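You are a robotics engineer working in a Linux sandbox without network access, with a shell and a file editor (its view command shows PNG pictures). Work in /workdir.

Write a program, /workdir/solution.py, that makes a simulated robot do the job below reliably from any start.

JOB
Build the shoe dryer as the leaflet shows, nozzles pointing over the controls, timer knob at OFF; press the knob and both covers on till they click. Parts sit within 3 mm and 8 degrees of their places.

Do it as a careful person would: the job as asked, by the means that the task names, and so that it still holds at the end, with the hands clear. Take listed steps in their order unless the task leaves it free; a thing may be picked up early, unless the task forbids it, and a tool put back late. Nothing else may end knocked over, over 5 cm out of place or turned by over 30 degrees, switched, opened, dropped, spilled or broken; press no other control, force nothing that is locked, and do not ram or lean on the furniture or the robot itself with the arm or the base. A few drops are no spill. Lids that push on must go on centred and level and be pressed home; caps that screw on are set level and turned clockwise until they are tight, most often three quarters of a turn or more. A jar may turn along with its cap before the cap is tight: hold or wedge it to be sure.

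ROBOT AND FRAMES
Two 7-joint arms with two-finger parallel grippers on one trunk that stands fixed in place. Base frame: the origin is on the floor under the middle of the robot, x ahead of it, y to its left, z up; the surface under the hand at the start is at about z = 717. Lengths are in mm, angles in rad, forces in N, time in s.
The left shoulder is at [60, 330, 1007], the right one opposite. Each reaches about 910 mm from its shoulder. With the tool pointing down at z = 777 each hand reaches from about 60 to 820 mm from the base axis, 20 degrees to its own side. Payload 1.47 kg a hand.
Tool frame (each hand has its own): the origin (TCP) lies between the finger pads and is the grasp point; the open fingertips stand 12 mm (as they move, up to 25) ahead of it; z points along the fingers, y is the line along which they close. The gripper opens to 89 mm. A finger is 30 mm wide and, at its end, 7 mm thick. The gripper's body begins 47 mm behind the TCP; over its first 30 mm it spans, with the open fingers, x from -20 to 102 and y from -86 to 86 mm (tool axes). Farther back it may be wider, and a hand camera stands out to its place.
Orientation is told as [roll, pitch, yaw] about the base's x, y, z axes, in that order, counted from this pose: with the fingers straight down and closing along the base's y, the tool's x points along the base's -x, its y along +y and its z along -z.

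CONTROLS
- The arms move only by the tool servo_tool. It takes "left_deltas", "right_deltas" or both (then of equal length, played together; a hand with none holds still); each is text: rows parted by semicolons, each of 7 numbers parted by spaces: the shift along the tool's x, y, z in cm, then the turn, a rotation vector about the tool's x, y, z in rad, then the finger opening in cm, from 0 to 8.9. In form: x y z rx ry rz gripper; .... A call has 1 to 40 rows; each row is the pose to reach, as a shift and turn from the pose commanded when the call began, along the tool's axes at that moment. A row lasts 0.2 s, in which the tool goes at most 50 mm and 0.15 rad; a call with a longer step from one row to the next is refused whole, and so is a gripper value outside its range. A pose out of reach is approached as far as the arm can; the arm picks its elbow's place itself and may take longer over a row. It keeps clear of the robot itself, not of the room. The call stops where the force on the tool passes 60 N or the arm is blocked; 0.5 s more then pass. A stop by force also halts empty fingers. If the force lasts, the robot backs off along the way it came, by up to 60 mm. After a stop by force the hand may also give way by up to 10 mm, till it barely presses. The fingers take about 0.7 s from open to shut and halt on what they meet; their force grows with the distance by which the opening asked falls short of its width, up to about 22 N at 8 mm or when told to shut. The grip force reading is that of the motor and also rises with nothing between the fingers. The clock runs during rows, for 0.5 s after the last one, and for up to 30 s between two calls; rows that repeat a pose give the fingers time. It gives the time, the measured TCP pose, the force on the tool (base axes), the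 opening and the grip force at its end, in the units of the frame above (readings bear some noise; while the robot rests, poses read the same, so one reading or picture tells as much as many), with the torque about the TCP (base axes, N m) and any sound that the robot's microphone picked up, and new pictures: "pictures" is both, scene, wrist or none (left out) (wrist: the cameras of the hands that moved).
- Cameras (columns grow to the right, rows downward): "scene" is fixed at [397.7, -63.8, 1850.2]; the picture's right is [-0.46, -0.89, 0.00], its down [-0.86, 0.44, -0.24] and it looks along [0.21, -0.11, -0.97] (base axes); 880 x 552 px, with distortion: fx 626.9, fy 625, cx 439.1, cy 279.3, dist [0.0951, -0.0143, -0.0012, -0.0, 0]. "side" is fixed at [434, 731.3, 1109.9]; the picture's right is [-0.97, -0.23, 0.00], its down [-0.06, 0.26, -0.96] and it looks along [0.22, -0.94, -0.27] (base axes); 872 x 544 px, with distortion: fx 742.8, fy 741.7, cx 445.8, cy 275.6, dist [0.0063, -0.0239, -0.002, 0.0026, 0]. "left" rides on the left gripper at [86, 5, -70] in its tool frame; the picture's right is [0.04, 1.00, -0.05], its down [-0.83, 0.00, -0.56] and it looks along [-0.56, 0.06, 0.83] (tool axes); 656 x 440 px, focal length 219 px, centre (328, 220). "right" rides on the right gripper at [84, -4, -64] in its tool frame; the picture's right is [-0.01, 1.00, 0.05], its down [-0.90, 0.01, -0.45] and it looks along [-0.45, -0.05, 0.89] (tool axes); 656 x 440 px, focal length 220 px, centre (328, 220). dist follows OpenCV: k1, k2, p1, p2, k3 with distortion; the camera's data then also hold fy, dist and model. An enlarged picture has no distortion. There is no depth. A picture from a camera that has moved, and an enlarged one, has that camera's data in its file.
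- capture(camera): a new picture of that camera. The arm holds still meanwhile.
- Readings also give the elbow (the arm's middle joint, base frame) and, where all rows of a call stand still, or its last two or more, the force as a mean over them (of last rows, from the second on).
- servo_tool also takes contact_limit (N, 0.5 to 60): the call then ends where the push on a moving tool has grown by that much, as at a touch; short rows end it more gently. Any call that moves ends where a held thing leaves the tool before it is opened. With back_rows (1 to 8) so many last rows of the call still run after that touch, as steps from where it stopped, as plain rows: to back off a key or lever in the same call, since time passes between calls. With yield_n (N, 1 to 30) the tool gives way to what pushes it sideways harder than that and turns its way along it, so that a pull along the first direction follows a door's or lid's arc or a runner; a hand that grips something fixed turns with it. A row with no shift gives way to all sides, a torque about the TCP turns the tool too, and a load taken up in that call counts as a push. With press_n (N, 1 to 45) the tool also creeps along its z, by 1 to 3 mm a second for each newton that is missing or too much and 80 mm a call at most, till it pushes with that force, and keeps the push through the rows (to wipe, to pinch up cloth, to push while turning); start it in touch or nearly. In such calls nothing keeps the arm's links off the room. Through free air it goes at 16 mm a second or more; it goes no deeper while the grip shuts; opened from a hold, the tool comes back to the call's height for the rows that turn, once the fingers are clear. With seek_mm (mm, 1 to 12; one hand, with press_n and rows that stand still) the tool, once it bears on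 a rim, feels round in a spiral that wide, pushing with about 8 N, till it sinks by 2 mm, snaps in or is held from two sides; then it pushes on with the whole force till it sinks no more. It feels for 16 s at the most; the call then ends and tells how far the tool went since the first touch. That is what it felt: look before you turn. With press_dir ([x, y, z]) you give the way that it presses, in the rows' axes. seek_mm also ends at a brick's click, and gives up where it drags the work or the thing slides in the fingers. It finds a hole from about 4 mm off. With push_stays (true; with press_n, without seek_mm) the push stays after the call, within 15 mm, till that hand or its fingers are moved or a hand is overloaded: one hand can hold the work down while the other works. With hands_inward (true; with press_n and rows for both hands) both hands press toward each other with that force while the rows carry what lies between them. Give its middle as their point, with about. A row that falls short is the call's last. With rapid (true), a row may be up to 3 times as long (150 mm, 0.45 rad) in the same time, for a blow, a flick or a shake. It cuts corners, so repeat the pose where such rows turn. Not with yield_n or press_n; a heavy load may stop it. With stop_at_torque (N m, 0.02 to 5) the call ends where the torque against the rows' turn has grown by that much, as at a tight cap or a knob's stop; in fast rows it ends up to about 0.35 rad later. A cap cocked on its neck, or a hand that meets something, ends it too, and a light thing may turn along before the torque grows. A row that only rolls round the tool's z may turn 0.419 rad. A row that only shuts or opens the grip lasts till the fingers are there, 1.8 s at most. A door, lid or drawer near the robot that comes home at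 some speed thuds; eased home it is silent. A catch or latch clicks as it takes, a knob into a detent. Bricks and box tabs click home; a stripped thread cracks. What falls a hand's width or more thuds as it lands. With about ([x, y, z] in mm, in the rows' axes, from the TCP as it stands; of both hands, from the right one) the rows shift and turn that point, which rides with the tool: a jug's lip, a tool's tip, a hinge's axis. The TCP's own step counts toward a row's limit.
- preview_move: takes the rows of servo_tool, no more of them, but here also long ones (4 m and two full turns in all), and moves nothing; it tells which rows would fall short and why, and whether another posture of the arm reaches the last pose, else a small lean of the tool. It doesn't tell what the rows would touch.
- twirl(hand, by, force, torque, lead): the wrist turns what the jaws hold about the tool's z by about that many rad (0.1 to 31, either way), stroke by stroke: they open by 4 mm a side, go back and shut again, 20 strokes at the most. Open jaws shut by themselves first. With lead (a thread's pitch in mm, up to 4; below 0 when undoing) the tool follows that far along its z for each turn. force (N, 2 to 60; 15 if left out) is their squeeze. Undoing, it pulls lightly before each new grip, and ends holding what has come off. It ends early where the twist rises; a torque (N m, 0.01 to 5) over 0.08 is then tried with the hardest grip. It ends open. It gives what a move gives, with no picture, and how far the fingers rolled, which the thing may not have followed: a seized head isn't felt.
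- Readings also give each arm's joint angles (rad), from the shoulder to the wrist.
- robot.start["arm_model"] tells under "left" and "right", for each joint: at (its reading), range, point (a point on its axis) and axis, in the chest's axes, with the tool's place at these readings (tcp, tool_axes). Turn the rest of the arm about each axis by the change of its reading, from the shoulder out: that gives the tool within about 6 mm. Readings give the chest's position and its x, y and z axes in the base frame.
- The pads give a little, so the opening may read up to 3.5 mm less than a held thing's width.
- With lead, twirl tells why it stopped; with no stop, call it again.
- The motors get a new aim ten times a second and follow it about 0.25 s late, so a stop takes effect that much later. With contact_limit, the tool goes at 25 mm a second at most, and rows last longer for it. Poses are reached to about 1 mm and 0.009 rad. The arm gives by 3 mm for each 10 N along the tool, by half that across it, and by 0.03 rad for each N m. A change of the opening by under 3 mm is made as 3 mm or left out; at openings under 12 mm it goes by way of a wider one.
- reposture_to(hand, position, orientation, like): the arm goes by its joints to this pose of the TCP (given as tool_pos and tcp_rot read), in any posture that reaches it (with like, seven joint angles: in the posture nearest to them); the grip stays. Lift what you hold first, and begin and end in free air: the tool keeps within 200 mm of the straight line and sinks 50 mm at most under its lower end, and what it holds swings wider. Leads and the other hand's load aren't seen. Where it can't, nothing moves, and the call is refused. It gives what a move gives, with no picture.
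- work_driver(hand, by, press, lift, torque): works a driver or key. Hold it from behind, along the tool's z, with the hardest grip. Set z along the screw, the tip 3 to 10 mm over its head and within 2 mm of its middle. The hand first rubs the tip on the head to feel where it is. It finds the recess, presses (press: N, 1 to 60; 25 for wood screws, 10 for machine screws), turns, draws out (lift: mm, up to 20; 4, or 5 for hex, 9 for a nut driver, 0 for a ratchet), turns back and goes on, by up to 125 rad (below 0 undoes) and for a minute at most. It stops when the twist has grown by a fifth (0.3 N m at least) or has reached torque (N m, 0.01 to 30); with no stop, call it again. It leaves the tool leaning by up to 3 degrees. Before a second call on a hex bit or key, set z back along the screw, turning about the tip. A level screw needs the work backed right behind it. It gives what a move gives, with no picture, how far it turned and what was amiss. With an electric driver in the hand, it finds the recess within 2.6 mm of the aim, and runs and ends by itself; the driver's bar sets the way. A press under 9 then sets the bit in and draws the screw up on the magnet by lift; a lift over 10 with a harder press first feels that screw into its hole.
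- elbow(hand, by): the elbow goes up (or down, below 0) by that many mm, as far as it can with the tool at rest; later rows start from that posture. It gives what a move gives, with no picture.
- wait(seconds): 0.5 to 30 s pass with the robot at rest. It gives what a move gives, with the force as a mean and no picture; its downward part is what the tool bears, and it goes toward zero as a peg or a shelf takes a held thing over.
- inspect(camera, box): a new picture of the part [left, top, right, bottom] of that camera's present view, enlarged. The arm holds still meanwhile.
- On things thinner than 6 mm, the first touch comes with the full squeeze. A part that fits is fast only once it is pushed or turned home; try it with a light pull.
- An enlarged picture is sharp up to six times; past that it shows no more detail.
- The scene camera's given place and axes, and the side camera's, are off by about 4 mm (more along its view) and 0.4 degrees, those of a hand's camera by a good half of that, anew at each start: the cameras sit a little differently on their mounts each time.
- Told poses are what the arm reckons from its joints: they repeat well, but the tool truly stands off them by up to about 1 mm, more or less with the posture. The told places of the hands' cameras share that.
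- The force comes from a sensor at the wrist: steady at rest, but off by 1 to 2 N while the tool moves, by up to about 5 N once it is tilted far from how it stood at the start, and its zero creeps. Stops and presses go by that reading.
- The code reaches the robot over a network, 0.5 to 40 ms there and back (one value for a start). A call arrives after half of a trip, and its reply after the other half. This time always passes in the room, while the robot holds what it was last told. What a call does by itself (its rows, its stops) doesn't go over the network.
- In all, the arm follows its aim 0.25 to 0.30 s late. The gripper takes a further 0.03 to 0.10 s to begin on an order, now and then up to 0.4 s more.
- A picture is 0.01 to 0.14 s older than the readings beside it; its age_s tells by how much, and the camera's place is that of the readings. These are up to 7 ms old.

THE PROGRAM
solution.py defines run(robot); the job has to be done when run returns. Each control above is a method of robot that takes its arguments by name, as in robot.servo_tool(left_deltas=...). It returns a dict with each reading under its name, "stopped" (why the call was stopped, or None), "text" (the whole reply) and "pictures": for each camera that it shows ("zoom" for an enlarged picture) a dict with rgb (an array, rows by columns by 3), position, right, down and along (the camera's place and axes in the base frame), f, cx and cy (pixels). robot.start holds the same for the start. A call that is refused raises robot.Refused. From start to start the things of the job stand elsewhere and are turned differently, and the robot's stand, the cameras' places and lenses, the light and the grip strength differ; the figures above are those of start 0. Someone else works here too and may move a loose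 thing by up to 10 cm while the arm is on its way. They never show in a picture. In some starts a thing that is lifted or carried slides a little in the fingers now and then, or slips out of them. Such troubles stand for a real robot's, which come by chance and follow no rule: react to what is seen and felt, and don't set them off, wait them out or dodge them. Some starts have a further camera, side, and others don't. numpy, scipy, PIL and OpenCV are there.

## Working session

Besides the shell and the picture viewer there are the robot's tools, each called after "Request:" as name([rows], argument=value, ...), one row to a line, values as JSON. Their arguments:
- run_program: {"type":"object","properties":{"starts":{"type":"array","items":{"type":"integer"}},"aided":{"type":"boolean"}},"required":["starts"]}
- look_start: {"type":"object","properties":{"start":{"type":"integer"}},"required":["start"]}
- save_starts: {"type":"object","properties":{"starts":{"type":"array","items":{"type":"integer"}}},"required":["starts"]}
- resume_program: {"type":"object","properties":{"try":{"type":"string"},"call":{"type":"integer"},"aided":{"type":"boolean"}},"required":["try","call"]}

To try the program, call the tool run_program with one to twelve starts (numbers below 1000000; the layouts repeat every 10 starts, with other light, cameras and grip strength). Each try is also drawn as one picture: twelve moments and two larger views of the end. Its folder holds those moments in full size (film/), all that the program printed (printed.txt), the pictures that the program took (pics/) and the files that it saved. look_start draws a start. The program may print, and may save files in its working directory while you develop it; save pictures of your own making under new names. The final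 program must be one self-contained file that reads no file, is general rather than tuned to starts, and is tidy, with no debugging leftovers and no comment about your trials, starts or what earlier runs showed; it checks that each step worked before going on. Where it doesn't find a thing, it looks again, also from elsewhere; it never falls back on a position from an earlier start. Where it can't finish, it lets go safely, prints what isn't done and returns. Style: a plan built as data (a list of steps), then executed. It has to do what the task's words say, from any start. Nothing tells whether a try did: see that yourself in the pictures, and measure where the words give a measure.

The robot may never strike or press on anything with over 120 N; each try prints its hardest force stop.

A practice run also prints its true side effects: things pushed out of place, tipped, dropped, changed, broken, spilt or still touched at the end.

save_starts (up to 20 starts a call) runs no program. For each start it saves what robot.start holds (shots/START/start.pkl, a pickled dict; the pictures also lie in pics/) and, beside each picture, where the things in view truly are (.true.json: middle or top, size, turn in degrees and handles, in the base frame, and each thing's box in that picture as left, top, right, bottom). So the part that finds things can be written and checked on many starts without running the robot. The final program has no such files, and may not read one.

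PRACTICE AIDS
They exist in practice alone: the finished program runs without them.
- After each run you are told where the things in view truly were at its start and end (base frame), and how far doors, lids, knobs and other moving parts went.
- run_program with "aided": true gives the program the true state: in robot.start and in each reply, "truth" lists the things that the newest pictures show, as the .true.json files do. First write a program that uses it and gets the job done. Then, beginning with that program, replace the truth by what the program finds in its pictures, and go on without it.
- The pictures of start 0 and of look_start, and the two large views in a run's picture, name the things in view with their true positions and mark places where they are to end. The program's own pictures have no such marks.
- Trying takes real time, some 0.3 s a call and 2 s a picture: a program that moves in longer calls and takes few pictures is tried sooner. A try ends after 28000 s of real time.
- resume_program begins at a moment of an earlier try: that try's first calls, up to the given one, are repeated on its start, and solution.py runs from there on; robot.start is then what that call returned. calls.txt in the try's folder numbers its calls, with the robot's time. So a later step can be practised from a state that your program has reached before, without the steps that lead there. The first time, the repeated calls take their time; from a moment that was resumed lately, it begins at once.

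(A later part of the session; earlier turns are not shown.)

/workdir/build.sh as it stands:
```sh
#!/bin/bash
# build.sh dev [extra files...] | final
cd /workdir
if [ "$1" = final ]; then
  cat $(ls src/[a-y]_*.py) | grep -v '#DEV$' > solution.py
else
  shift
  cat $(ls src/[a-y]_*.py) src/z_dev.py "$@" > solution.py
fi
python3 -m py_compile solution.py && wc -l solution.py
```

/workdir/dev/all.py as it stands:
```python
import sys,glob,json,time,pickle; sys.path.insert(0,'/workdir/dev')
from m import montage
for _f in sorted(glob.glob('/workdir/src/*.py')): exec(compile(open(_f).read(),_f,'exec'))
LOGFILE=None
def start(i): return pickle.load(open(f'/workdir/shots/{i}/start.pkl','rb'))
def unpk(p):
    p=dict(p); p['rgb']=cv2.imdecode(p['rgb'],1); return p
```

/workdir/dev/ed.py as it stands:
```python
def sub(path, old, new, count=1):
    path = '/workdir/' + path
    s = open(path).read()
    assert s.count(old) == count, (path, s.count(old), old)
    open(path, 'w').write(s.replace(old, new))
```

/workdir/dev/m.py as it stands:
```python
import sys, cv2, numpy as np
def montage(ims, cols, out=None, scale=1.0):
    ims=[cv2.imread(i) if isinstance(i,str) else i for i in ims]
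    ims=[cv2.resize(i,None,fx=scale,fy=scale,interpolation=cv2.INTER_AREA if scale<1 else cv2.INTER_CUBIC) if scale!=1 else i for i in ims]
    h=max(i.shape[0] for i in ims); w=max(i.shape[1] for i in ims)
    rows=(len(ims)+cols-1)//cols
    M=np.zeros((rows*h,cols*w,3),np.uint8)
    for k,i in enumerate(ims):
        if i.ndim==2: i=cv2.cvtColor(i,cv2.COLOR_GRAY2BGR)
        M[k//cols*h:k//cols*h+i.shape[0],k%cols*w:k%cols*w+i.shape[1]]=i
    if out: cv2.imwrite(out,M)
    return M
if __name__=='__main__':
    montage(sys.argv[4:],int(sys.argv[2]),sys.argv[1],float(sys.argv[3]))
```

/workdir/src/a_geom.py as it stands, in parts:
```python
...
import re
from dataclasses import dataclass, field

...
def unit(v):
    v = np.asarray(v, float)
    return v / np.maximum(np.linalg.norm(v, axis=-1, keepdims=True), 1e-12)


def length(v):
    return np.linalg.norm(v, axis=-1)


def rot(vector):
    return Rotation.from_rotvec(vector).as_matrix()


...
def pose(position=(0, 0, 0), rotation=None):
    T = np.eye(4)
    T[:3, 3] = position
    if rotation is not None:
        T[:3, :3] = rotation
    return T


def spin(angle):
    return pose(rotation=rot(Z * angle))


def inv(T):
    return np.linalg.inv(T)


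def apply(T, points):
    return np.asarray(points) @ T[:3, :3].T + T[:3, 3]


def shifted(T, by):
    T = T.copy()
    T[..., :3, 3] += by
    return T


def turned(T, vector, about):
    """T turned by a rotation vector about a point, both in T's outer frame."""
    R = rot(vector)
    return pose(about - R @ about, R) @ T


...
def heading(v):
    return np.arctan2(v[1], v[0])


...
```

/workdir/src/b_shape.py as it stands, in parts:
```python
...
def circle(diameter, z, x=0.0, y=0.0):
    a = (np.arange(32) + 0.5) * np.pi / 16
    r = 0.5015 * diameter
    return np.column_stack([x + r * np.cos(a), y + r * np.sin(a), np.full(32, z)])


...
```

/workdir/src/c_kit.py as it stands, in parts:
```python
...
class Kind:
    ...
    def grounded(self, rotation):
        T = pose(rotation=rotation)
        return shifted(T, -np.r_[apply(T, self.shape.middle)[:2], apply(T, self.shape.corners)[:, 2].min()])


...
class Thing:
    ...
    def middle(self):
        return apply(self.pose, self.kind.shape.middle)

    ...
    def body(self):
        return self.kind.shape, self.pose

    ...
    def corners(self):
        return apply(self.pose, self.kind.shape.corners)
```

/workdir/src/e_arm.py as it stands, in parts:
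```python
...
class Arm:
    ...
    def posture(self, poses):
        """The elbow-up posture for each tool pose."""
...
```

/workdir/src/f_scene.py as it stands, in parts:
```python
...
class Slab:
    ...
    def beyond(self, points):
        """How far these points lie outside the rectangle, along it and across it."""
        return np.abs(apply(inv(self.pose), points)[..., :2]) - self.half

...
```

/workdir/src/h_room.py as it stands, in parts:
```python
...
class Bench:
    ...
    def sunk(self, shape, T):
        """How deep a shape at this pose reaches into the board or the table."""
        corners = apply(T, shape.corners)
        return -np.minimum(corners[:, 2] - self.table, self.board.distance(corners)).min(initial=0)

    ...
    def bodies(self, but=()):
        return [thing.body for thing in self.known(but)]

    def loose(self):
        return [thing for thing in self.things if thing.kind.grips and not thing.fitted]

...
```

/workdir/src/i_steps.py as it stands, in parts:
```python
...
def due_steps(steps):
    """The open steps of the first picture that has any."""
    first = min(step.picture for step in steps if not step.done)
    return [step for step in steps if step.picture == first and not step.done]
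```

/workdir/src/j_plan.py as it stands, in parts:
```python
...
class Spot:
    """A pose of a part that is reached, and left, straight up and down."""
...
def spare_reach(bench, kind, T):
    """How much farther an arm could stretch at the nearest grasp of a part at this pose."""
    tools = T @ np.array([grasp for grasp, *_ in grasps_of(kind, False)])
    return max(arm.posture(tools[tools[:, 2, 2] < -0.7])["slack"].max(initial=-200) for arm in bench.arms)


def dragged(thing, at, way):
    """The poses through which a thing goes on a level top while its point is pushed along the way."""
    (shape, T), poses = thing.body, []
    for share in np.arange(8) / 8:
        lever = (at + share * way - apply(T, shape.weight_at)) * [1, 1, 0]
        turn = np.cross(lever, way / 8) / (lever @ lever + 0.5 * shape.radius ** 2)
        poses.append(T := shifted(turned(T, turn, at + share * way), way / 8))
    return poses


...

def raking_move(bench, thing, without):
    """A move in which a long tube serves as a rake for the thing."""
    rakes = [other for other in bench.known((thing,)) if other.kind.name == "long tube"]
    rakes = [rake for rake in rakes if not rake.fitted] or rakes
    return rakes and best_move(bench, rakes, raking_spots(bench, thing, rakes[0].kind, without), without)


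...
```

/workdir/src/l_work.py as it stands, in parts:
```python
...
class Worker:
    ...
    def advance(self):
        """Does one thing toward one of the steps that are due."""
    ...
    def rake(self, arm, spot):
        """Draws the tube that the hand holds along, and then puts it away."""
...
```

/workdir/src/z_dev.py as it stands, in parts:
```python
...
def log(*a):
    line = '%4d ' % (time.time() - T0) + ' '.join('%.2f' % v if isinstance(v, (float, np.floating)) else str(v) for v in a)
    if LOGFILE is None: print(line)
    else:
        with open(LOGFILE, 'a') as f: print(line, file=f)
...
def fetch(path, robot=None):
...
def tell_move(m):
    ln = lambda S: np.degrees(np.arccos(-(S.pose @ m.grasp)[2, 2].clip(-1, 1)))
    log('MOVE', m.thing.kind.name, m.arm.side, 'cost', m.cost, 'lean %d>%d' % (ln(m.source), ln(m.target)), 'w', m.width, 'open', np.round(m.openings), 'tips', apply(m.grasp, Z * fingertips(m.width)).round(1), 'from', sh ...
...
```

```bash
cd /workdir && python3 - <<'E'
s=open('src/j_plan.py').read()
i=s.index('def dragged('); j=s.index('def raking_move(')
s=s[:i]+'''def nearest_to_rake(body, rake, T):
    """The point of a body that is nearest to a rake at T, and the way from the rake to it."""
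    points = apply(body[1], body[0].cloud)
    local = apply(inv(T), points)
    gaps = local - np.clip(local, rake.shape.corners.min(0), rake.shape.corners.max(0))
    k = length(gaps).argmin()
    return points[k], T[:3, :3] @ gaps[k]


def raked(thing, rake, T, ahead):
    """Where a thing lies after every 12 mm that a rake is drawn ahead from T: (distance, pose)."""
    shape, P = thing.body
    for distance in range(2, 97, 2):
        at, normal = nearest_to_rake((shape, P), rake, shifted(T, ahead * (distance - 5)))
        centre, push = apply(P, shape.weight_at), unit(unit(normal * [1, 1, 0]) + 0.4 * ahead)
        turn = np.cross(at - centre, push)[2] / (0.7 * shape.radius)
        step = max(5 - length(normal), 0) / (1 + turn ** 2)
        P = shifted(turned(P, Z * step * turn / (0.7 * shape.radius), centre), step * push)
        if distance % 12 == 0:
            yield distance, P


def raking_spots(bench, thing, rake, without):
    """Spots behind a thing from which a rake pushes it to where it is nearer or has more room, never off the board."""
    shape, start = thing.body
    others = cKDTree(np.vstack([apply(T, other.cloud) for other, T in bench.bodies((thing, *without))] + [bench.clutter]))
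    inward = heading(min((arm.shoulder - thing.middle for arm in bench.arms), key=length))

    def room(cloud, T):
        return np.minimum(others.query(apply(T, cloud[::3]), distance_upper_bound=40)[0], 40)

    def overhang(T):
        return np.maximum(bench.board.beyond(apply(T, shape.middle)), -40)

    def worth(T):
        return (room(shape.cloud, T).mean() + min(spare_reach(bench, thing.kind, T), 70)
                - overhang(T).sum() - 2 * bench.sunk(shape, T))

    spots, at_present = [], worth(start)
    for angle, aside, tilt in itertools.product(np.arange(24) * np.pi / 12, (0, -25, 25, -38, 38), (0.3, 0.6, 0.9)):
        ahead, across, _ = rot(Z * angle).T
        T = shifted(rake.grounded(rot(Z * inward) @ rot(Y * tilt) @ rot(Z * np.pi / 2)), Z * (bench.board.z + 3))
        to_thing = thing.middle + aside * across - T[:3, 3]
        T = shifted(T, to_thing - T[:3, 2] * to_thing[2] / T[2, 2])
        while length(nearest_to_rake(thing.body, rake, T)[1]) < 6:
            T = shifted(T, -2 * ahead)
        for distance, P in raked(thing, rake, T, ahead):
            if (np.any(overhang(P) > np.maximum(overhang(start) + 3, -15))
                    or room(shape.cloud, P).min() < min(room(shape.cloud, start).min(), 7) - 2):
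                break
            if (gain := worth(P) - at_present - 0.1 * distance) > 2:
                spots.append(Spot(T, thing.corners[:, 2].max() - bench.board.z, 300 / gain + tilt, short=3, drag=ahead * distance))
    free = (spot for spot in sorted(spots, key=lambda spot: spot.cost)
            if all(room(rake.shape.cloud, shifted(spot.pose, offset)).min() > 8 for offset in spot.offsets))
    return [replace(spot, pose=spot.pose @ spin(yaw)) for spot in itertools.islice(free, 60) for yaw in (0, np.pi)]


'''+s[j:]
open('src/j_plan.py','w').write(s)
exec(open('/workdir/dev/ed.py').read())
sub('src/a_geom.py','import dataclass, field','import dataclass, field, replace')
E
cat > dev/t_rake.py <<'E'
exec(open('/workdir/dev/all.py').read())
w,=fetch(sys.argv[1]); b=w.bench; w.stumped='s' in sys.argv[3:]
print([s.part for s in due_steps(w.steps)])
far=min((t for t in b.loose() if t.pose is not None), key=lambda t: spare_reach(b,t.kind,t.pose))
for a in sys.argv[3:]:
    if ',' in a:
        x,y,yaw=map(float,a.split(',')); far.pose=turned(far.pose,Z*(np.radians(yaw)-heading(far.pose[:,0])),far.middle); far.pose=shifted(far.pose,(np.array([x,y,0])-far.middle)*[1,1,0])
print(far.kind.name, far.middle.round(), round(spare_reach(b,far.kind,far.pose)))
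class Done(Exception): pass
def take(m):
    tell_move(m); print('drag', m.target.drag, 'cost', m.target.cost, 'slack', m.arm.posture((m.target.pose@m.grasp)[None])['slack'])
    im=np.full((600,600,3),255,np.uint8); c=far.middle
    def dots(p,col):
        for q in p: cv2.circle(im,(int(300-(q[1]-c[1])*1.7),int(200-(q[0]-c[0])*1.7)),1,col,-1)
    cs=b.board.corners()
    for p,q in itertools.combinations(cs,2): dots(np.linspace(p,q,300),(0,160,200))
    for s,T in b.bodies(): dots(apply(T,s.cloud),(130,130,130))
    g=m.target if m.target.drag is not None else m.goals[0]
    if g.drag is not None:
        dots(apply(g.pose,m.thing.kind.shape.cloud),(255,0,0)); dots(apply(g.pose,m.thing.kind.shape.points)+g.drag,(255,200,0))
        for d,P in raked(far,m.thing.kind,g.pose,unit(g.drag)):
            if abs(d-length(g.drag))<1: dots(apply(P,far.kind.shape.cloud),(0,0,255)); print('after',spare_reach(b,far.kind,P))
    cv2.imwrite('v/%s.png'%sys.argv[2],im)
    raise Done
w.take=take
w.eyes.look_again=lambda t: None
try: w.advance()
except (Done,Trouble) as e: log('end',e)
E
grep "==== turn" runs/017_start22/log.txt | grep "done 12" | cut -c1-60
(python3 dev/t_rake.py runs/017_start27/ck/0618.pkl r1) 2>&1 | tail -15 & (python3 dev/t_rake.py runs/017_start27/ck/0618.pkl r2 908,-42,-8) 2>&1 | tail -15; wait
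```

```text
 738 ==== turn 14 call 619 done 12 missing ['peg', 'peg']
['long tube', 'long tube']
nozzle [908. -42. 746.] -105
   9 MOVE long tube right cost 6.77 lean 9>35 w 23.67 open [40. 33.] tips [ -0.7   0.  130.4] from [ 731.4 -149.2  737. ] yaw 58.0 tilt 0.3 to board [893.5  25.7 746.7] yaw 108.8 tilt 34.4 short 3
drag [ 67.88 -67.88   0.  ] cost 3.2381175928458634 slack [31.3]
after -5.0276783504829154
  10 end 
['long tube', 'long tube']
nozzle [883. -51. 746.] -79
  12 MOVE long tube right cost 7.69 lean 20>37 w 29.74 open [46. 39.] tips [  0.   -0.2 131.3] from [ 731.4 -149.2  737. ] yaw 58.0 tilt 0.3 to board [ 929.9 -106.6  743.5] yaw 108.7 tilt 17.2 short 3
drag [-72.75  42.     0.  ] cost 3.281582230493085 slack [12.56]
after 32.57480962851764
  12 end 
```

```bash
cd /workdir && python3 dev/t_rake.py runs/017_start22/ck/0619.pkl r3 919,-433,15 2>&1 | tail; python3 dev/m.py v/a.png 3 0.8 v/r1.png v/r2.png v/r3.png
```

```text
['long tube', 'long tube']
nozzle [ 919. -433.  730.] -95
  10 MOVE long tube right cost 7.03 lean 19>37 w 27.70 open [44. 37.] tips [  0.    1.3 121. ] from [664.8 156.3 721.9] yaw 99.8 tilt 0.1 to board [ 944.4 -495.   728.2] yaw 83.2 tilt 17.2 short 3
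drag [ 0. 96.  0.] cost 2.0034940179063008 slack [10.45]
after 28.760786739426976
  10 end 
```

View /workdir/v/a.png

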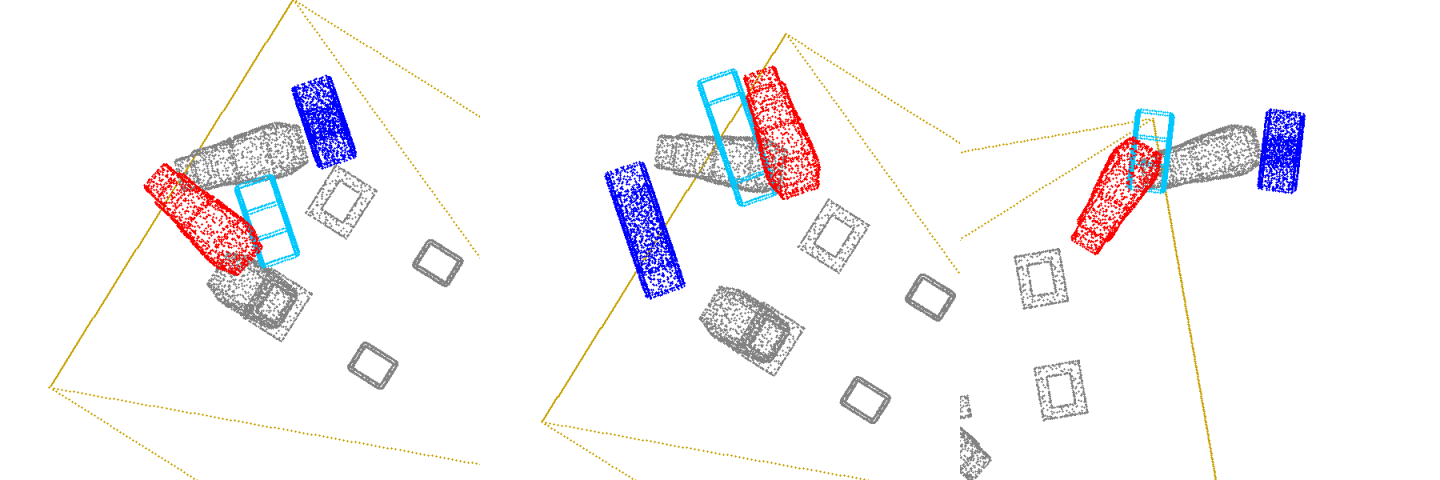

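```bash
cd /workdir && python3 - <<'E'
exec(open('/workdir/dev/ed.py').read())
sub('src/j_plan.py','''    for angle, aside, tilt in itertools.product(np.arange(24) * np.pi / 12, (0, -25, 25, -38, 38), (0.3, 0.6, 0.9)):
        ahead, across, _ = rot(Z * angle).T
''','''    angles = np.radians([0, 15, -15, 30, -30, 45, -45, 65, -65, 90, -90])
    for angle, aside, tilt in itertools.product(angles, (0, 22, -22, 34, -34), (0.3, 0.5, 0.7, 0.9)):
        ahead, across, _ = rot(Z * (inward + angle)).T
''')
sub('src/j_plan.py','''                spots.append(Spot(T, thing.corners[:, 2].max() - bench.board.z, 300 / gain + tilt, short=3, drag=ahead * distance))''',
'''                cost = 500 / gain + tilt + 10 * angle ** 2
                spots.append(Spot(T, thing.corners[:, 2].max() - bench.board.z, cost, short=3, drag=ahead * distance))''')
E
(python3 dev/t_rake.py runs/017_start27/ck/0618.pkl r1; python3 dev/t_rake.py runs/017_start22/ck/0619.pkl r3 919,-433,15) 2>&1 | tail -15 & (python3 dev/t_rake.py runs/017_start27/ck/0618.pkl r2 908,-42,-8) 2>&1 | tail -15; wait; python3 dev/m.py v/a.png 3 0.7 v/r1.png v/r2.png v/r3.png
```

```text
['long tube', 'long tube']
nozzle [908. -42. 746.] -105
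   9 MOVE long tube right cost 9.60 lean 9>41 w 23.67 open [40. 33.] tips [ -0.7   0.  130.4] from [ 731.4 -149.2  737. ] yaw 58.0 tilt 0.3 to board [968.1 -60.4 747.7] yaw -71.2 tilt 40.1 short 3
drag [-83.82  -5.51   0.  ] cost 5.348015697293816 slack [16.59]
after 21.12984727763319
   9 end 
['long tube', 'long tube']
nozzle [883. -51. 746.] -79
   9 MOVE long tube right cost 11.61 lean 10>38 w 29.74 open [46. 39.] tips [  0.    0.7 129.9] from [ 731.4 -149.2  737. ] yaw 58.0 tilt 0.3 to board [919.4  -2.9 745.7] yaw 108.7 tilt 28.6 short 3
drag [-45.46 -15.41   0.  ] cost 7.574274976216352 slack [20.72]
after -8.063127302590033
  10 end 
['long tube', 'long tube']
nozzle [ 919. -433.  730.] -95
   9 MOVE long tube right cost 10.28 lean 19>31 w 27.70 open [44. 37.] tips [  0.    1.3 121. ] from [664.8 156.3 721.9] yaw 99.8 tilt 0.1 to board [ 989.  -438.8  733.6] yaw -96.8 tilt 51.6 short 3
drag [-89.11  35.71   0.  ] cost 4.962657029129116 slack [14.55]
after 32.016904922346384
   9 end 
```

View /workdir/v/a.png

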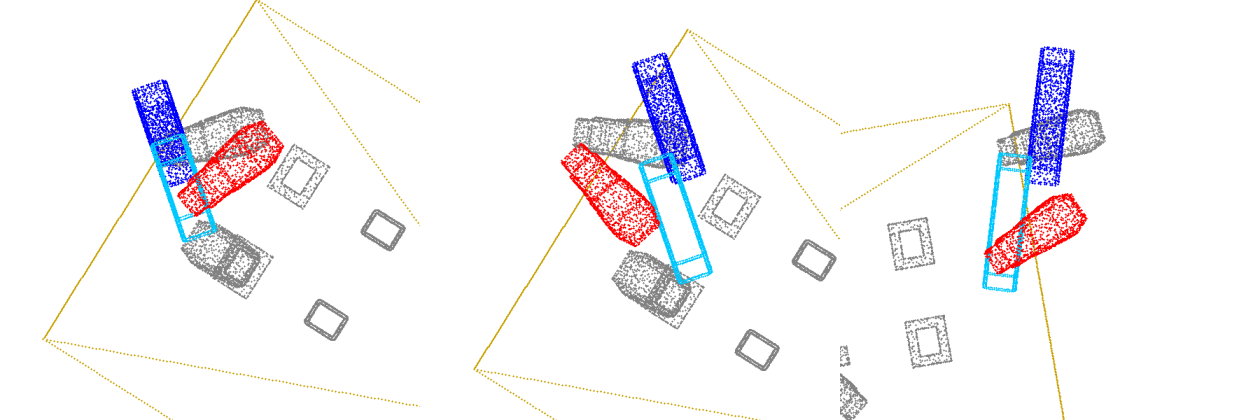

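```bash
cd /workdir && echo '{}' > dev/cfg.json && ./build.sh dev && python3 -m pyflakes solution.py 2>/dev/null | head; cp -r src bak/src_08
```

```text
2661 solution.py
```

Request:
run_program(starts=[37,47,12,24,20,21,23], aided=true)

```text
start 37: the program ran to its end; ended at 1073 s after 932 calls; force stops 0; side effects: none; picture: runs/021_start37/film.png
truly, at the start (base frame, mm): fan wheel middle [556.0, -180.0, 749.0], turned 9.0 degrees; air filter middle [650.0, -198.0, 743.0], turned 136.0 degrees; cedar block middle [586.0, -551.0, 747.0], turned -57.0 degrees; drip cup middle [616.0, -55.0, 739.0], turned -25.0 degrees; long air tube middle [808.0, -197.0, 805.0], turned 58.0 degrees; toe nozzle middle [886.0, -56.0, 744.0], turned 14.0 degrees; drip cup middle [538.0, -293.0, 742.0], turned -49.0 degrees; long air tube middle [733.0, -149.0, 805.0], turned 58.0 degrees; toe nozzle middle [789.0, -60.0, 774.0], turned 148.0 degrees; drip cup middle [297.0, -625.0, 742.0], turned 141.0 degrees; short air tube middle [522.0, -509.0, 775.0], turned -74.0 degrees; toe nozzle middle [500.0, -720.0, 744.0], turned 47.0 degrees; drip cup middle [428.0, -393.0, 742.0], turned 59.0 degrees; short air tube middle [584.0, -380.0, 775.0], turned 56.0 degrees; toe nozzle middle [437.0, -615.0, 774.0], turned -32.0 degrees; intake cover middle [691.0, -10.0, 744.0], turned 21.0 degrees
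truly, at the end (base frame, mm): fan wheel middle [665.0, -371.0, 765.0], turned -94.0 degrees; air filter middle [666.0, -371.0, 787.0], turned -108.0 degrees; drip cup middle [708.0, -442.0, 789.0], turned 58.0 degrees; long air tube middle [787.0, -318.0, 856.0], turned 58.0 degrees; toe nozzle middle [662.0, -88.0, 744.0], turned 148.0 degrees; drip cup middle [748.0, -380.0, 789.0], turned 58.0 degrees; long air tube middle [748.0, -380.0, 856.0], turned 58.0 degrees; toe nozzle middle [653.0, -493.0, 888.0], turned -122.0 degrees; drip cup middle [669.0, -504.0, 789.0], turned -122.0 degrees; short air tube middle [709.0, -442.0, 826.0], turned 58.0 degrees; toe nozzle middle [731.0, -369.0, 948.0], turned -122.0 degrees; drip cup middle [787.0, -318.0, 789.0], turned -122.0 degrees; short air tube middle [669.0, -504.0, 826.0], turned 58.0 degrees; toe nozzle middle [692.0, -431.0, 888.0], turned -122.0 degrees; intake cover middle [665.0, -371.0, 792.0], turned -94.0 degrees; cedar cover middle [617.0, -446.0, 792.0], turned 58.0 degrees
Trying anew: the right hand did not get there: there is no clear way.
Trying anew: the right hand did not get there: there is no clear way.
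Trying anew: the right hand did not get there: there is no clear way.
Trying anew: the right hand did not get there: there is no clear way.
Trying anew: the right hand did not get there: there is no clear way.
Trying anew: the right hand did not get there: there is no clear way.
Trying anew: the right hand did not get there: there is no clear way.
Trying anew: the right hand did not get there: there is no clear way.
Trying anew: the right hand did not get there: there is no clear way.
Trying anew: the right hand did not get there: there is no clear way.
Not fitted: nozzle.

start 47: the program ran to its end; ended at 882 s after 816 calls; force stops 0; side effects: none; picture: runs/021_start47/film.png
truly, at the start (base frame, mm): fan wheel middle [556.0, -180.0, 749.0], turned 9.0 degrees; air filter middle [650.0, -198.0, 743.0], turned 136.0 degrees; cedar block middle [586.0, -551.0, 747.0], turned -57.0 degrees; drip cup middle [616.0, -55.0, 739.0], turned -25.0 degrees; long air tube middle [808.0, -197.0, 805.0], turned 58.0 degrees; toe nozzle middle [908.0, -42.0, 739.0], turned -8.0 degrees; drip cup middle [538.0, -293.0, 742.0], turned -49.0 degrees; long air tube middle [733.0, -149.0, 805.0], turned 58.0 degrees; toe nozzle middle [789.0, -60.0, 774.0], turned 148.0 degrees; drip cup middle [297.0, -625.0, 742.0], turned 141.0 degrees; short air tube middle [522.0, -509.0, 775.0], turned -74.0 degrees; toe nozzle middle [499.0, -719.0, 744.0], turned 47.0 degrees; drip cup middle [428.0, -393.0, 742.0], turned 59.0 degrees; short air tube middle [584.0, -380.0, 775.0], turned 56.0 degrees; toe nozzle middle [437.0, -615.0, 774.0], turned -32.0 degrees; intake cover middle [691.0, -10.0, 744.0], turned 21.0 degrees
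truly, at the end (base frame, mm): fan wheel middle [666.0, -371.0, 765.0], turned 28.0 degrees; air filter middle [666.0, -371.0, 787.0], turned -19.0 degrees; drip cup middle [748.0, -380.0, 789.0], turned -122.0 degrees; long air tube middle [788.0, -318.0, 856.0], turned 57.0 degrees; toe nozzle middle [875.0, -26.0, 739.0], turned -47.0 degrees; drip cup middle [709.0, -442.0, 789.0], turned 58.0 degrees; long air tube middle [748.0, -379.0, 856.0], turned 58.0 degrees; toe nozzle middle [653.0, -493.0, 888.0], turned -123.0 degrees; drip cup middle [788.0, -318.0, 789.0], turned -122.0 degrees; short air tube middle [709.0, -442.0, 826.0], turned 58.0 degrees; toe nozzle middle [499.0, -719.0, 744.0], turned 47.0 degrees; drip cup middle [670.0, -504.0, 789.0], turned 58.0 degrees; short air tube middle [670.0, -504.0, 826.0], turned 57.0 degrees; toe nozzle middle [692.0, -432.0, 888.0], turned -122.0 degrees; intake cover middle [666.0, -371.0, 792.0], turned -41.0 degrees; cedar cover middle [618.0, -446.0, 792.0], turned -123.0 degrees
Trying anew: the nozzle is not home.
Trying anew: the right hand did not get there: there is no clear way.
Trying anew: the right hand did not get there: there is no clear way.
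Trying anew: the right hand did not get there: there is no clear way.
Trying anew: the right hand did not get there: there is no clear way.
Trying anew: the right hand did not get there: there is no clear way.
Trying anew: the right hand did not get there: there is no clear way.
Trying anew: the right hand did not get there: there is no clear way.
Trying anew: the right hand did not get there: there is no clear way.
Trying anew: the right hand did not get there: there is no clear way.
Trying anew: the right hand did not get there: there is no clear way.
Not fitted: nozzle, nozzle.

start 12: the program ran to its end; ended at 1392 s after 1212 calls; force stops 0; side effects: none; picture: runs/021_start12/film.png
truly, at the start (base frame, mm): fan wheel middle [641.0, 69.0, 733.0], turned 104.0 degrees; air filter middle [680.0, -157.0, 728.0], turned -125.0 degrees; cedar block middle [573.0, -134.0, 728.0], turned -123.0 degrees; drip cup middle [660.0, -435.0, 727.0], turned 169.0 degrees; long air tube middle [724.0, 155.0, 785.0], turned 117.0 degrees; toe nozzle middle [758.0, 325.0, 728.0], turned 144.0 degrees; drip cup middle [559.0, 217.0, 727.0], turned -87.0 degrees; long air tube middle [665.0, 157.0, 785.0], turned 100.0 degrees; toe nozzle middle [619.0, 341.0, 725.0], turned -111.0 degrees; drip cup middle [591.0, -231.0, 724.0], turned -3.0 degrees; short air tube middle [902.0, -268.0, 758.0], turned -72.0 degrees; toe nozzle middle [919.0, -433.0, 725.0], turned 15.0 degrees; drip cup middle [638.0, -57.0, 727.0], turned -97.0 degrees; short air tube middle [787.0, -287.0, 758.0], turned 103.0 degrees; toe nozzle middle [714.0, -240.0, 729.0], turned 148.0 degrees; intake cover middle [548.0, 122.0, 729.0], turned -126.0 degrees
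truly, at the end (base frame, mm): fan wheel middle [758.0, -39.0, 748.0], turned -21.0 degrees; air filter middle [758.0, -38.0, 769.0], turned -52.0 degrees; cedar block middle [772.0, -121.0, 766.0], turned -80.0 degrees; drip cup middle [832.0, -61.0, 771.0], turned -80.0 degrees; long air tube middle [808.0, 75.0, 832.0], turned 100.0 degrees; toe nozzle middle [826.0, -131.0, 863.0], turned -80.0 degrees; drip cup middle [809.0, 74.0, 771.0], turned 100.0 degrees; long air tube middle [820.0, 7.0, 832.0], turned 100.0 degrees; toe nozzle middle [814.0, -63.0, 863.0], turned -81.0 degrees; drip cup middle [820.0, 7.0, 771.0], turned 100.0 degrees; short air tube middle [844.0, -128.0, 805.0], turned -80.0 degrees; toe nozzle middle [790.0, 71.0, 918.0], turned -80.0 degrees; drip cup middle [844.0, -128.0, 771.0], turned -80.0 degrees; short air tube middle [832.0, -60.0, 805.0], turned -81.0 degrees; toe nozzle middle [802.0, 4.0, 918.0], turned -80.0 degrees; intake cover middle [758.0, -39.0, 773.0], turned -89.0 degrees
Trying anew: the part slipped out of the fingers.
The shoe dryer is built.

start 24: the program ran to its end; ended at 1396 s after 1124 calls; force stops 0; side effects: none; picture: runs/021_start24/film.png
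truly, at the start (base frame, mm): fan wheel middle [562.0, 174.0, 734.0], turned 4.0 degrees; air filter middle [553.0, -111.0, 725.0], turned 82.0 degrees; cedar block middle [835.0, -234.0, 732.0], turned 176.0 degrees; drip cup middle [584.0, 272.0, 727.0], turned -130.0 degrees; long air tube middle [748.0, 229.0, 790.0], turned 97.0 degrees; toe nozzle middle [748.0, 315.0, 734.0], turned -82.0 degrees; drip cup middle [538.0, 360.0, 727.0], turned -117.0 degrees; long air tube middle [660.0, 218.0, 790.0], turned -85.0 degrees; toe nozzle middle [646.0, 348.0, 738.0], turned -54.0 degrees; drip cup middle [636.0, -211.0, 727.0], turned 131.0 degrees; short air tube middle [741.0, -467.0, 727.0], turned -14.0 degrees; toe nozzle middle [868.0, -294.0, 729.0], turned 143.0 degrees; drip cup middle [649.0, -294.0, 727.0], turned 29.0 degrees; short air tube middle [710.0, -472.0, 727.0], turned 89.0 degrees; toe nozzle middle [738.0, -293.0, 734.0], turned 8.0 degrees; intake cover middle [656.0, -80.0, 730.0], turned -165.0 degrees
truly, at the end (base frame, mm): fan wheel middle [749.0, 7.0, 750.0], turned -87.0 degrees; air filter middle [750.0, 7.0, 773.0], turned -134.0 degrees; cedar block middle [761.0, -80.0, 770.0], turned -83.0 degrees; drip cup middle [809.0, 125.0, 774.0], turned -83.0 degrees; long air tube middle [809.0, 125.0, 840.0], turned 97.0 degrees; toe nozzle middle [817.0, -94.0, 872.0], turned -83.0 degrees; drip cup middle [818.0, 52.0, 774.0], turned -83.0 degrees; long air tube middle [818.0, 52.0, 840.0], turned -83.0 degrees; toe nozzle middle [789.0, 122.0, 931.0], turned -83.0 degrees; drip cup middle [836.0, -91.0, 775.0], turned -83.0 degrees; short air tube middle [827.0, -20.0, 810.0], turned 97.0 degrees; toe nozzle middle [798.0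, 49.0, 931.0], turned -82.0 degrees; drip cup middle [827.0, -20.0, 775.0], turned -83.0 degrees; short air tube middle [836.0, -92.0, 810.0], turned 97.0 degrees; toe nozzle middle [808.0, -23.0, 872.0], turned -83.0 degrees; intake cover middle [749.0, 7.0, 777.0], turned -141.0 degrees
Trying anew: no nozzle could be found and taken.
The shoe dryer is built.

start 20: the program ran to its end; ended at 622 s after 471 calls; force stops 0; side effects: none; picture: runs/021_start20/film.png
truly, at the start (base frame, mm): fan wheel middle [532.0, -148.0, 738.0], turned 60.0 degrees; air filter middle [497.0, -197.0, 728.0], turned 158.0 degrees; cedar block middle [642.0, -604.0, 736.0], turned -1.0 degrees; drip cup middle [871.0, 125.0, 731.0], turned -64.0 degrees; long air tube middle [763.0, -6.0, 793.0], turned 73.0 degrees; toe nozzle middle [807.0, 86.0, 763.0], turned 167.0 degrees; drip cup middle [595.0, 102.0, 731.0], turned 103.0 degrees; long air tube middle [700.0, 7.0, 793.0], turned 81.0 degrees; toe nozzle middle [735.0, 104.0, 739.0], turned -11.0 degrees; drip cup middle [496.0, -424.0, 731.0], turned -91.0 degrees; short air tube middle [573.0, -421.0, 764.0], turned -13.0 degrees; toe nozzle middle [662.0, -536.0, 763.0], turned -13.0 degrees; drip cup middle [442.0, -558.0, 731.0], turned 112.0 degrees; short air tube middle [719.0, -463.0, 764.0], turned -101.0 degrees; toe nozzle middle [578.0, -516.0, 763.0], turned -13.0 degrees; intake cover middle [589.0, -287.0, 734.0], turned -35.0 degrees
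truly, at the end (base frame, mm): fan wheel middle [709.0, -218.0, 754.0], turned 167.0 degrees; air filter middle [709.0, -218.0, 776.0], turned -150.0 degrees; cedar block middle [689.0, -303.0, 773.0], turned -103.0 degrees; drip cup middle [871.0, 125.0, 731.0], turned -64.0 degrees; long air tube middle [763.0, -6.0, 793.0], turned 73.0 degrees; toe nozzle middle [808.0, 86.0, 763.0], turned 167.0 degrees; drip cup middle [595.0, 102.0, 731.0], turned 103.0 degrees; long air tube middle [700.0, 7.0, 793.0], turned 81.0 degrees; toe nozzle middle [735.0, 104.0, 739.0], turned -11.0 degrees; drip cup middle [496.0, -424.0, 731.0], turned -91.0 degrees; short air tube middle [573.0, -421.0, 764.0], turned -13.0 degrees; toe nozzle middle [663.0, -536.0, 763.0], turned -13.0 degrees; drip cup middle [442.0, -558.0, 731.0], turned 112.0 degrees; short air tube middle [719.0, -463.0, 764.0], turned -101.0 degrees; toe nozzle middle [578.0, -516.0, 763.0], turned -13.0 degrees; intake cover middle [589.0, -287.0, 734.0], turned -35.0 degrees
Trying anew: the right hand did not get there: there is no clear way.
Trying anew: the right hand did not get there: there is no clear way.
Trying anew: the right hand did not get there: there is no clear way.
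Trying anew: the right hand did not get there: there is no clear way.
Trying anew: the cedar cover cannot be put in place as it lies.
Trying anew: the right hand did not get there: there is no clear way.
Trying anew: the cedar cover does not look the same twice.
Trying anew: the cedar cover does not look the same twice.
Trying anew: the cedar cover is not where it was seen.
Trying anew: the right hand did not get there: there is no clear way.
Not fitted: cedar cover, intake cover, drip cup, drip cup, drip cup, drip cup, short tube, short tube, long tube, long tube, nozzle, nozzle, nozzle, nozzle.

start 21: the program ran to its end; ended at 1025 s after 876 calls; force stops 0; side effects: none; picture: runs/021_start21/film.png
truly, at the start (base frame, mm): fan wheel middle [535.0, 204.0, 750.0], turned 112.0 degrees; air filter middle [581.0, 22.0, 744.0], turned -86.0 degrees; cedar block middle [652.0, 138.0, 748.0], turned -78.0 degrees; drip cup middle [564.0, 93.0, 743.0], turned 126.0 degrees; long air tube middle [705.0, 297.0, 804.0], turned 88.0 degrees; toe nozzle middle [645.0, 453.0, 743.0], turned -1.0 degrees; drip cup middle [517.0, 415.0, 743.0], turned 21.0 degrees; long air tube middle [660.0, 271.0, 804.0], turned 107.0 degrees; toe nozzle middle [634.0, 394.0, 774.0], turned -175.0 degrees; drip cup middle [614.0, -232.0, 743.0], turned -69.0 degrees; short air tube middle [762.0, -255.0, 775.0], turned 145.0 degrees; toe nozzle middle [866.0, -220.0, 741.0], turned 72.0 degrees; drip cup middle [661.0, -350.0, 735.0], turned 27.0 degrees; short air tube middle [557.0, -42.0, 775.0], turned -94.0 degrees; toe nozzle middle [717.0, -196.0, 747.0], turned -159.0 degrees; intake cover middle [791.0, 345.0, 746.0], turned 10.0 degrees
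truly, at the end (base frame, mm): fan wheel middle [718.0, 85.0, 765.0], turned 124.0 degrees; air filter middle [719.0, 85.0, 787.0], turned 40.0 degrees; cedar block middle [726.0, 0.0, 784.0], turned -85.0 degrees; drip cup middle [793.0, 56.0, 789.0], turned 94.0 degrees; long air tube middle [781.0, 196.0, 852.0], turned 95.0 degrees; toe nozzle middle [768.0, 124.0, 940.0], turned -85.0 degrees; drip cup middle [787.0, 126.0, 789.0], turned -85.0 degrees; long air tube middle [787.0, 126.0, 852.0], turned 95.0 degrees; toe nozzle middle [774.0, 54.0, 883.0], turned -85.0 degrees; drip cup middle [781.0, 196.0, 789.0], turned -85.0 degrees; short air tube middle [798.0, -14.0, 824.0], turned 95.0 degrees; toe nozzle middle [762.0, 195.0, 940.0], turned -85.0 degrees; drip cup middle [799.0, -14.0, 789.0], turned 95.0 degrees; short air tube middle [793.0, 56.0, 824.0], turned -85.0 degrees; toe nozzle middle [780.0, -16.0, 883.0], turned -85.0 degrees; intake cover middle [719.0, 85.0, 791.0], turned -20.0 degrees
The shoe dryer is built.

start 23: the program ran to its end; ended at 1022 s after 887 calls; force stops 0; side effects: none; picture: runs/021_start23/film.png
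truly, at the start (base frame, mm): fan wheel middle [607.0, 10.0, 736.0], turned 101.0 degrees; air filter middle [544.0, -76.0, 730.0], turned 11.0 degrees; cedar block middle [780.0, -351.0, 734.0], turned -94.0 degrees; drip cup middle [583.0, 190.0, 729.0], turned -68.0 degrees; long air tube middle [769.0, 72.0, 791.0], turned 81.0 degrees; toe nozzle middle [867.0, 202.0, 731.0], turned 125.0 degrees; drip cup middle [527.0, 58.0, 726.0], turned -62.0 degrees; long air tube middle [682.0, 85.0, 791.0], turned 84.0 degrees; toe nozzle middle [675.0, 230.0, 731.0], turned -98.0 degrees; drip cup middle [546.0, -542.0, 726.0], turned -2.0 degrees; short air tube middle [703.0, -522.0, 762.0], turned 86.0 degrees; toe nozzle middle [726.0, -440.0, 731.0], turned -4.0 degrees; drip cup middle [489.0, -401.0, 729.0], turned -119.0 degrees; short air tube middle [607.0, -233.0, 762.0], turned 19.0 degrees; toe nozzle middle [613.0, -481.0, 731.0], turned 88.0 degrees; intake cover middle [620.0, -80.0, 732.0], turned 180.0 degrees
truly, at the end (base frame, mm): fan wheel middle [708.0, -139.0, 751.0], turned -66.0 degrees; air filter middle [708.0, -139.0, 774.0], turned -151.0 degrees; cedar block middle [694.0, -226.0, 771.0], turned -99.0 degrees; drip cup middle [785.0, -116.0, 776.0], turned -99.0 degrees; long air tube middle [797.0, -45.0, 840.0], turned 81.0 degrees; toe nozzle middle [777.0, -42.0, 930.0], turned -99.0 degrees; drip cup middle [763.0, -257.0, 776.0], turned 81.0 degrees; long air tube middle [785.0, -115.0, 840.0], turned 81.0 degrees; toe nozzle middle [743.0, -254.0, 872.0], turned -99.0 degrees; drip cup middle [774.0, -186.0, 776.0], turned 81.0 degrees; short air tube middle [774.0, -187.0, 811.0], turned 81.0 degrees; toe nozzle middle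 [766.0, -112.0, 930.0], turned -99.0 degrees; drip cup middle [796.0, -44.0, 776.0], turned 81.0 degrees; short air tube middle [763.0, -257.0, 811.0], turned 81.0 degrees; toe nozzle middle [755.0, -184.0, 872.0], turned -99.0 degrees; intake cover middle [708.0, -140.0, 778.0], turned 101.0 degrees
The shoe dryer is built.
```

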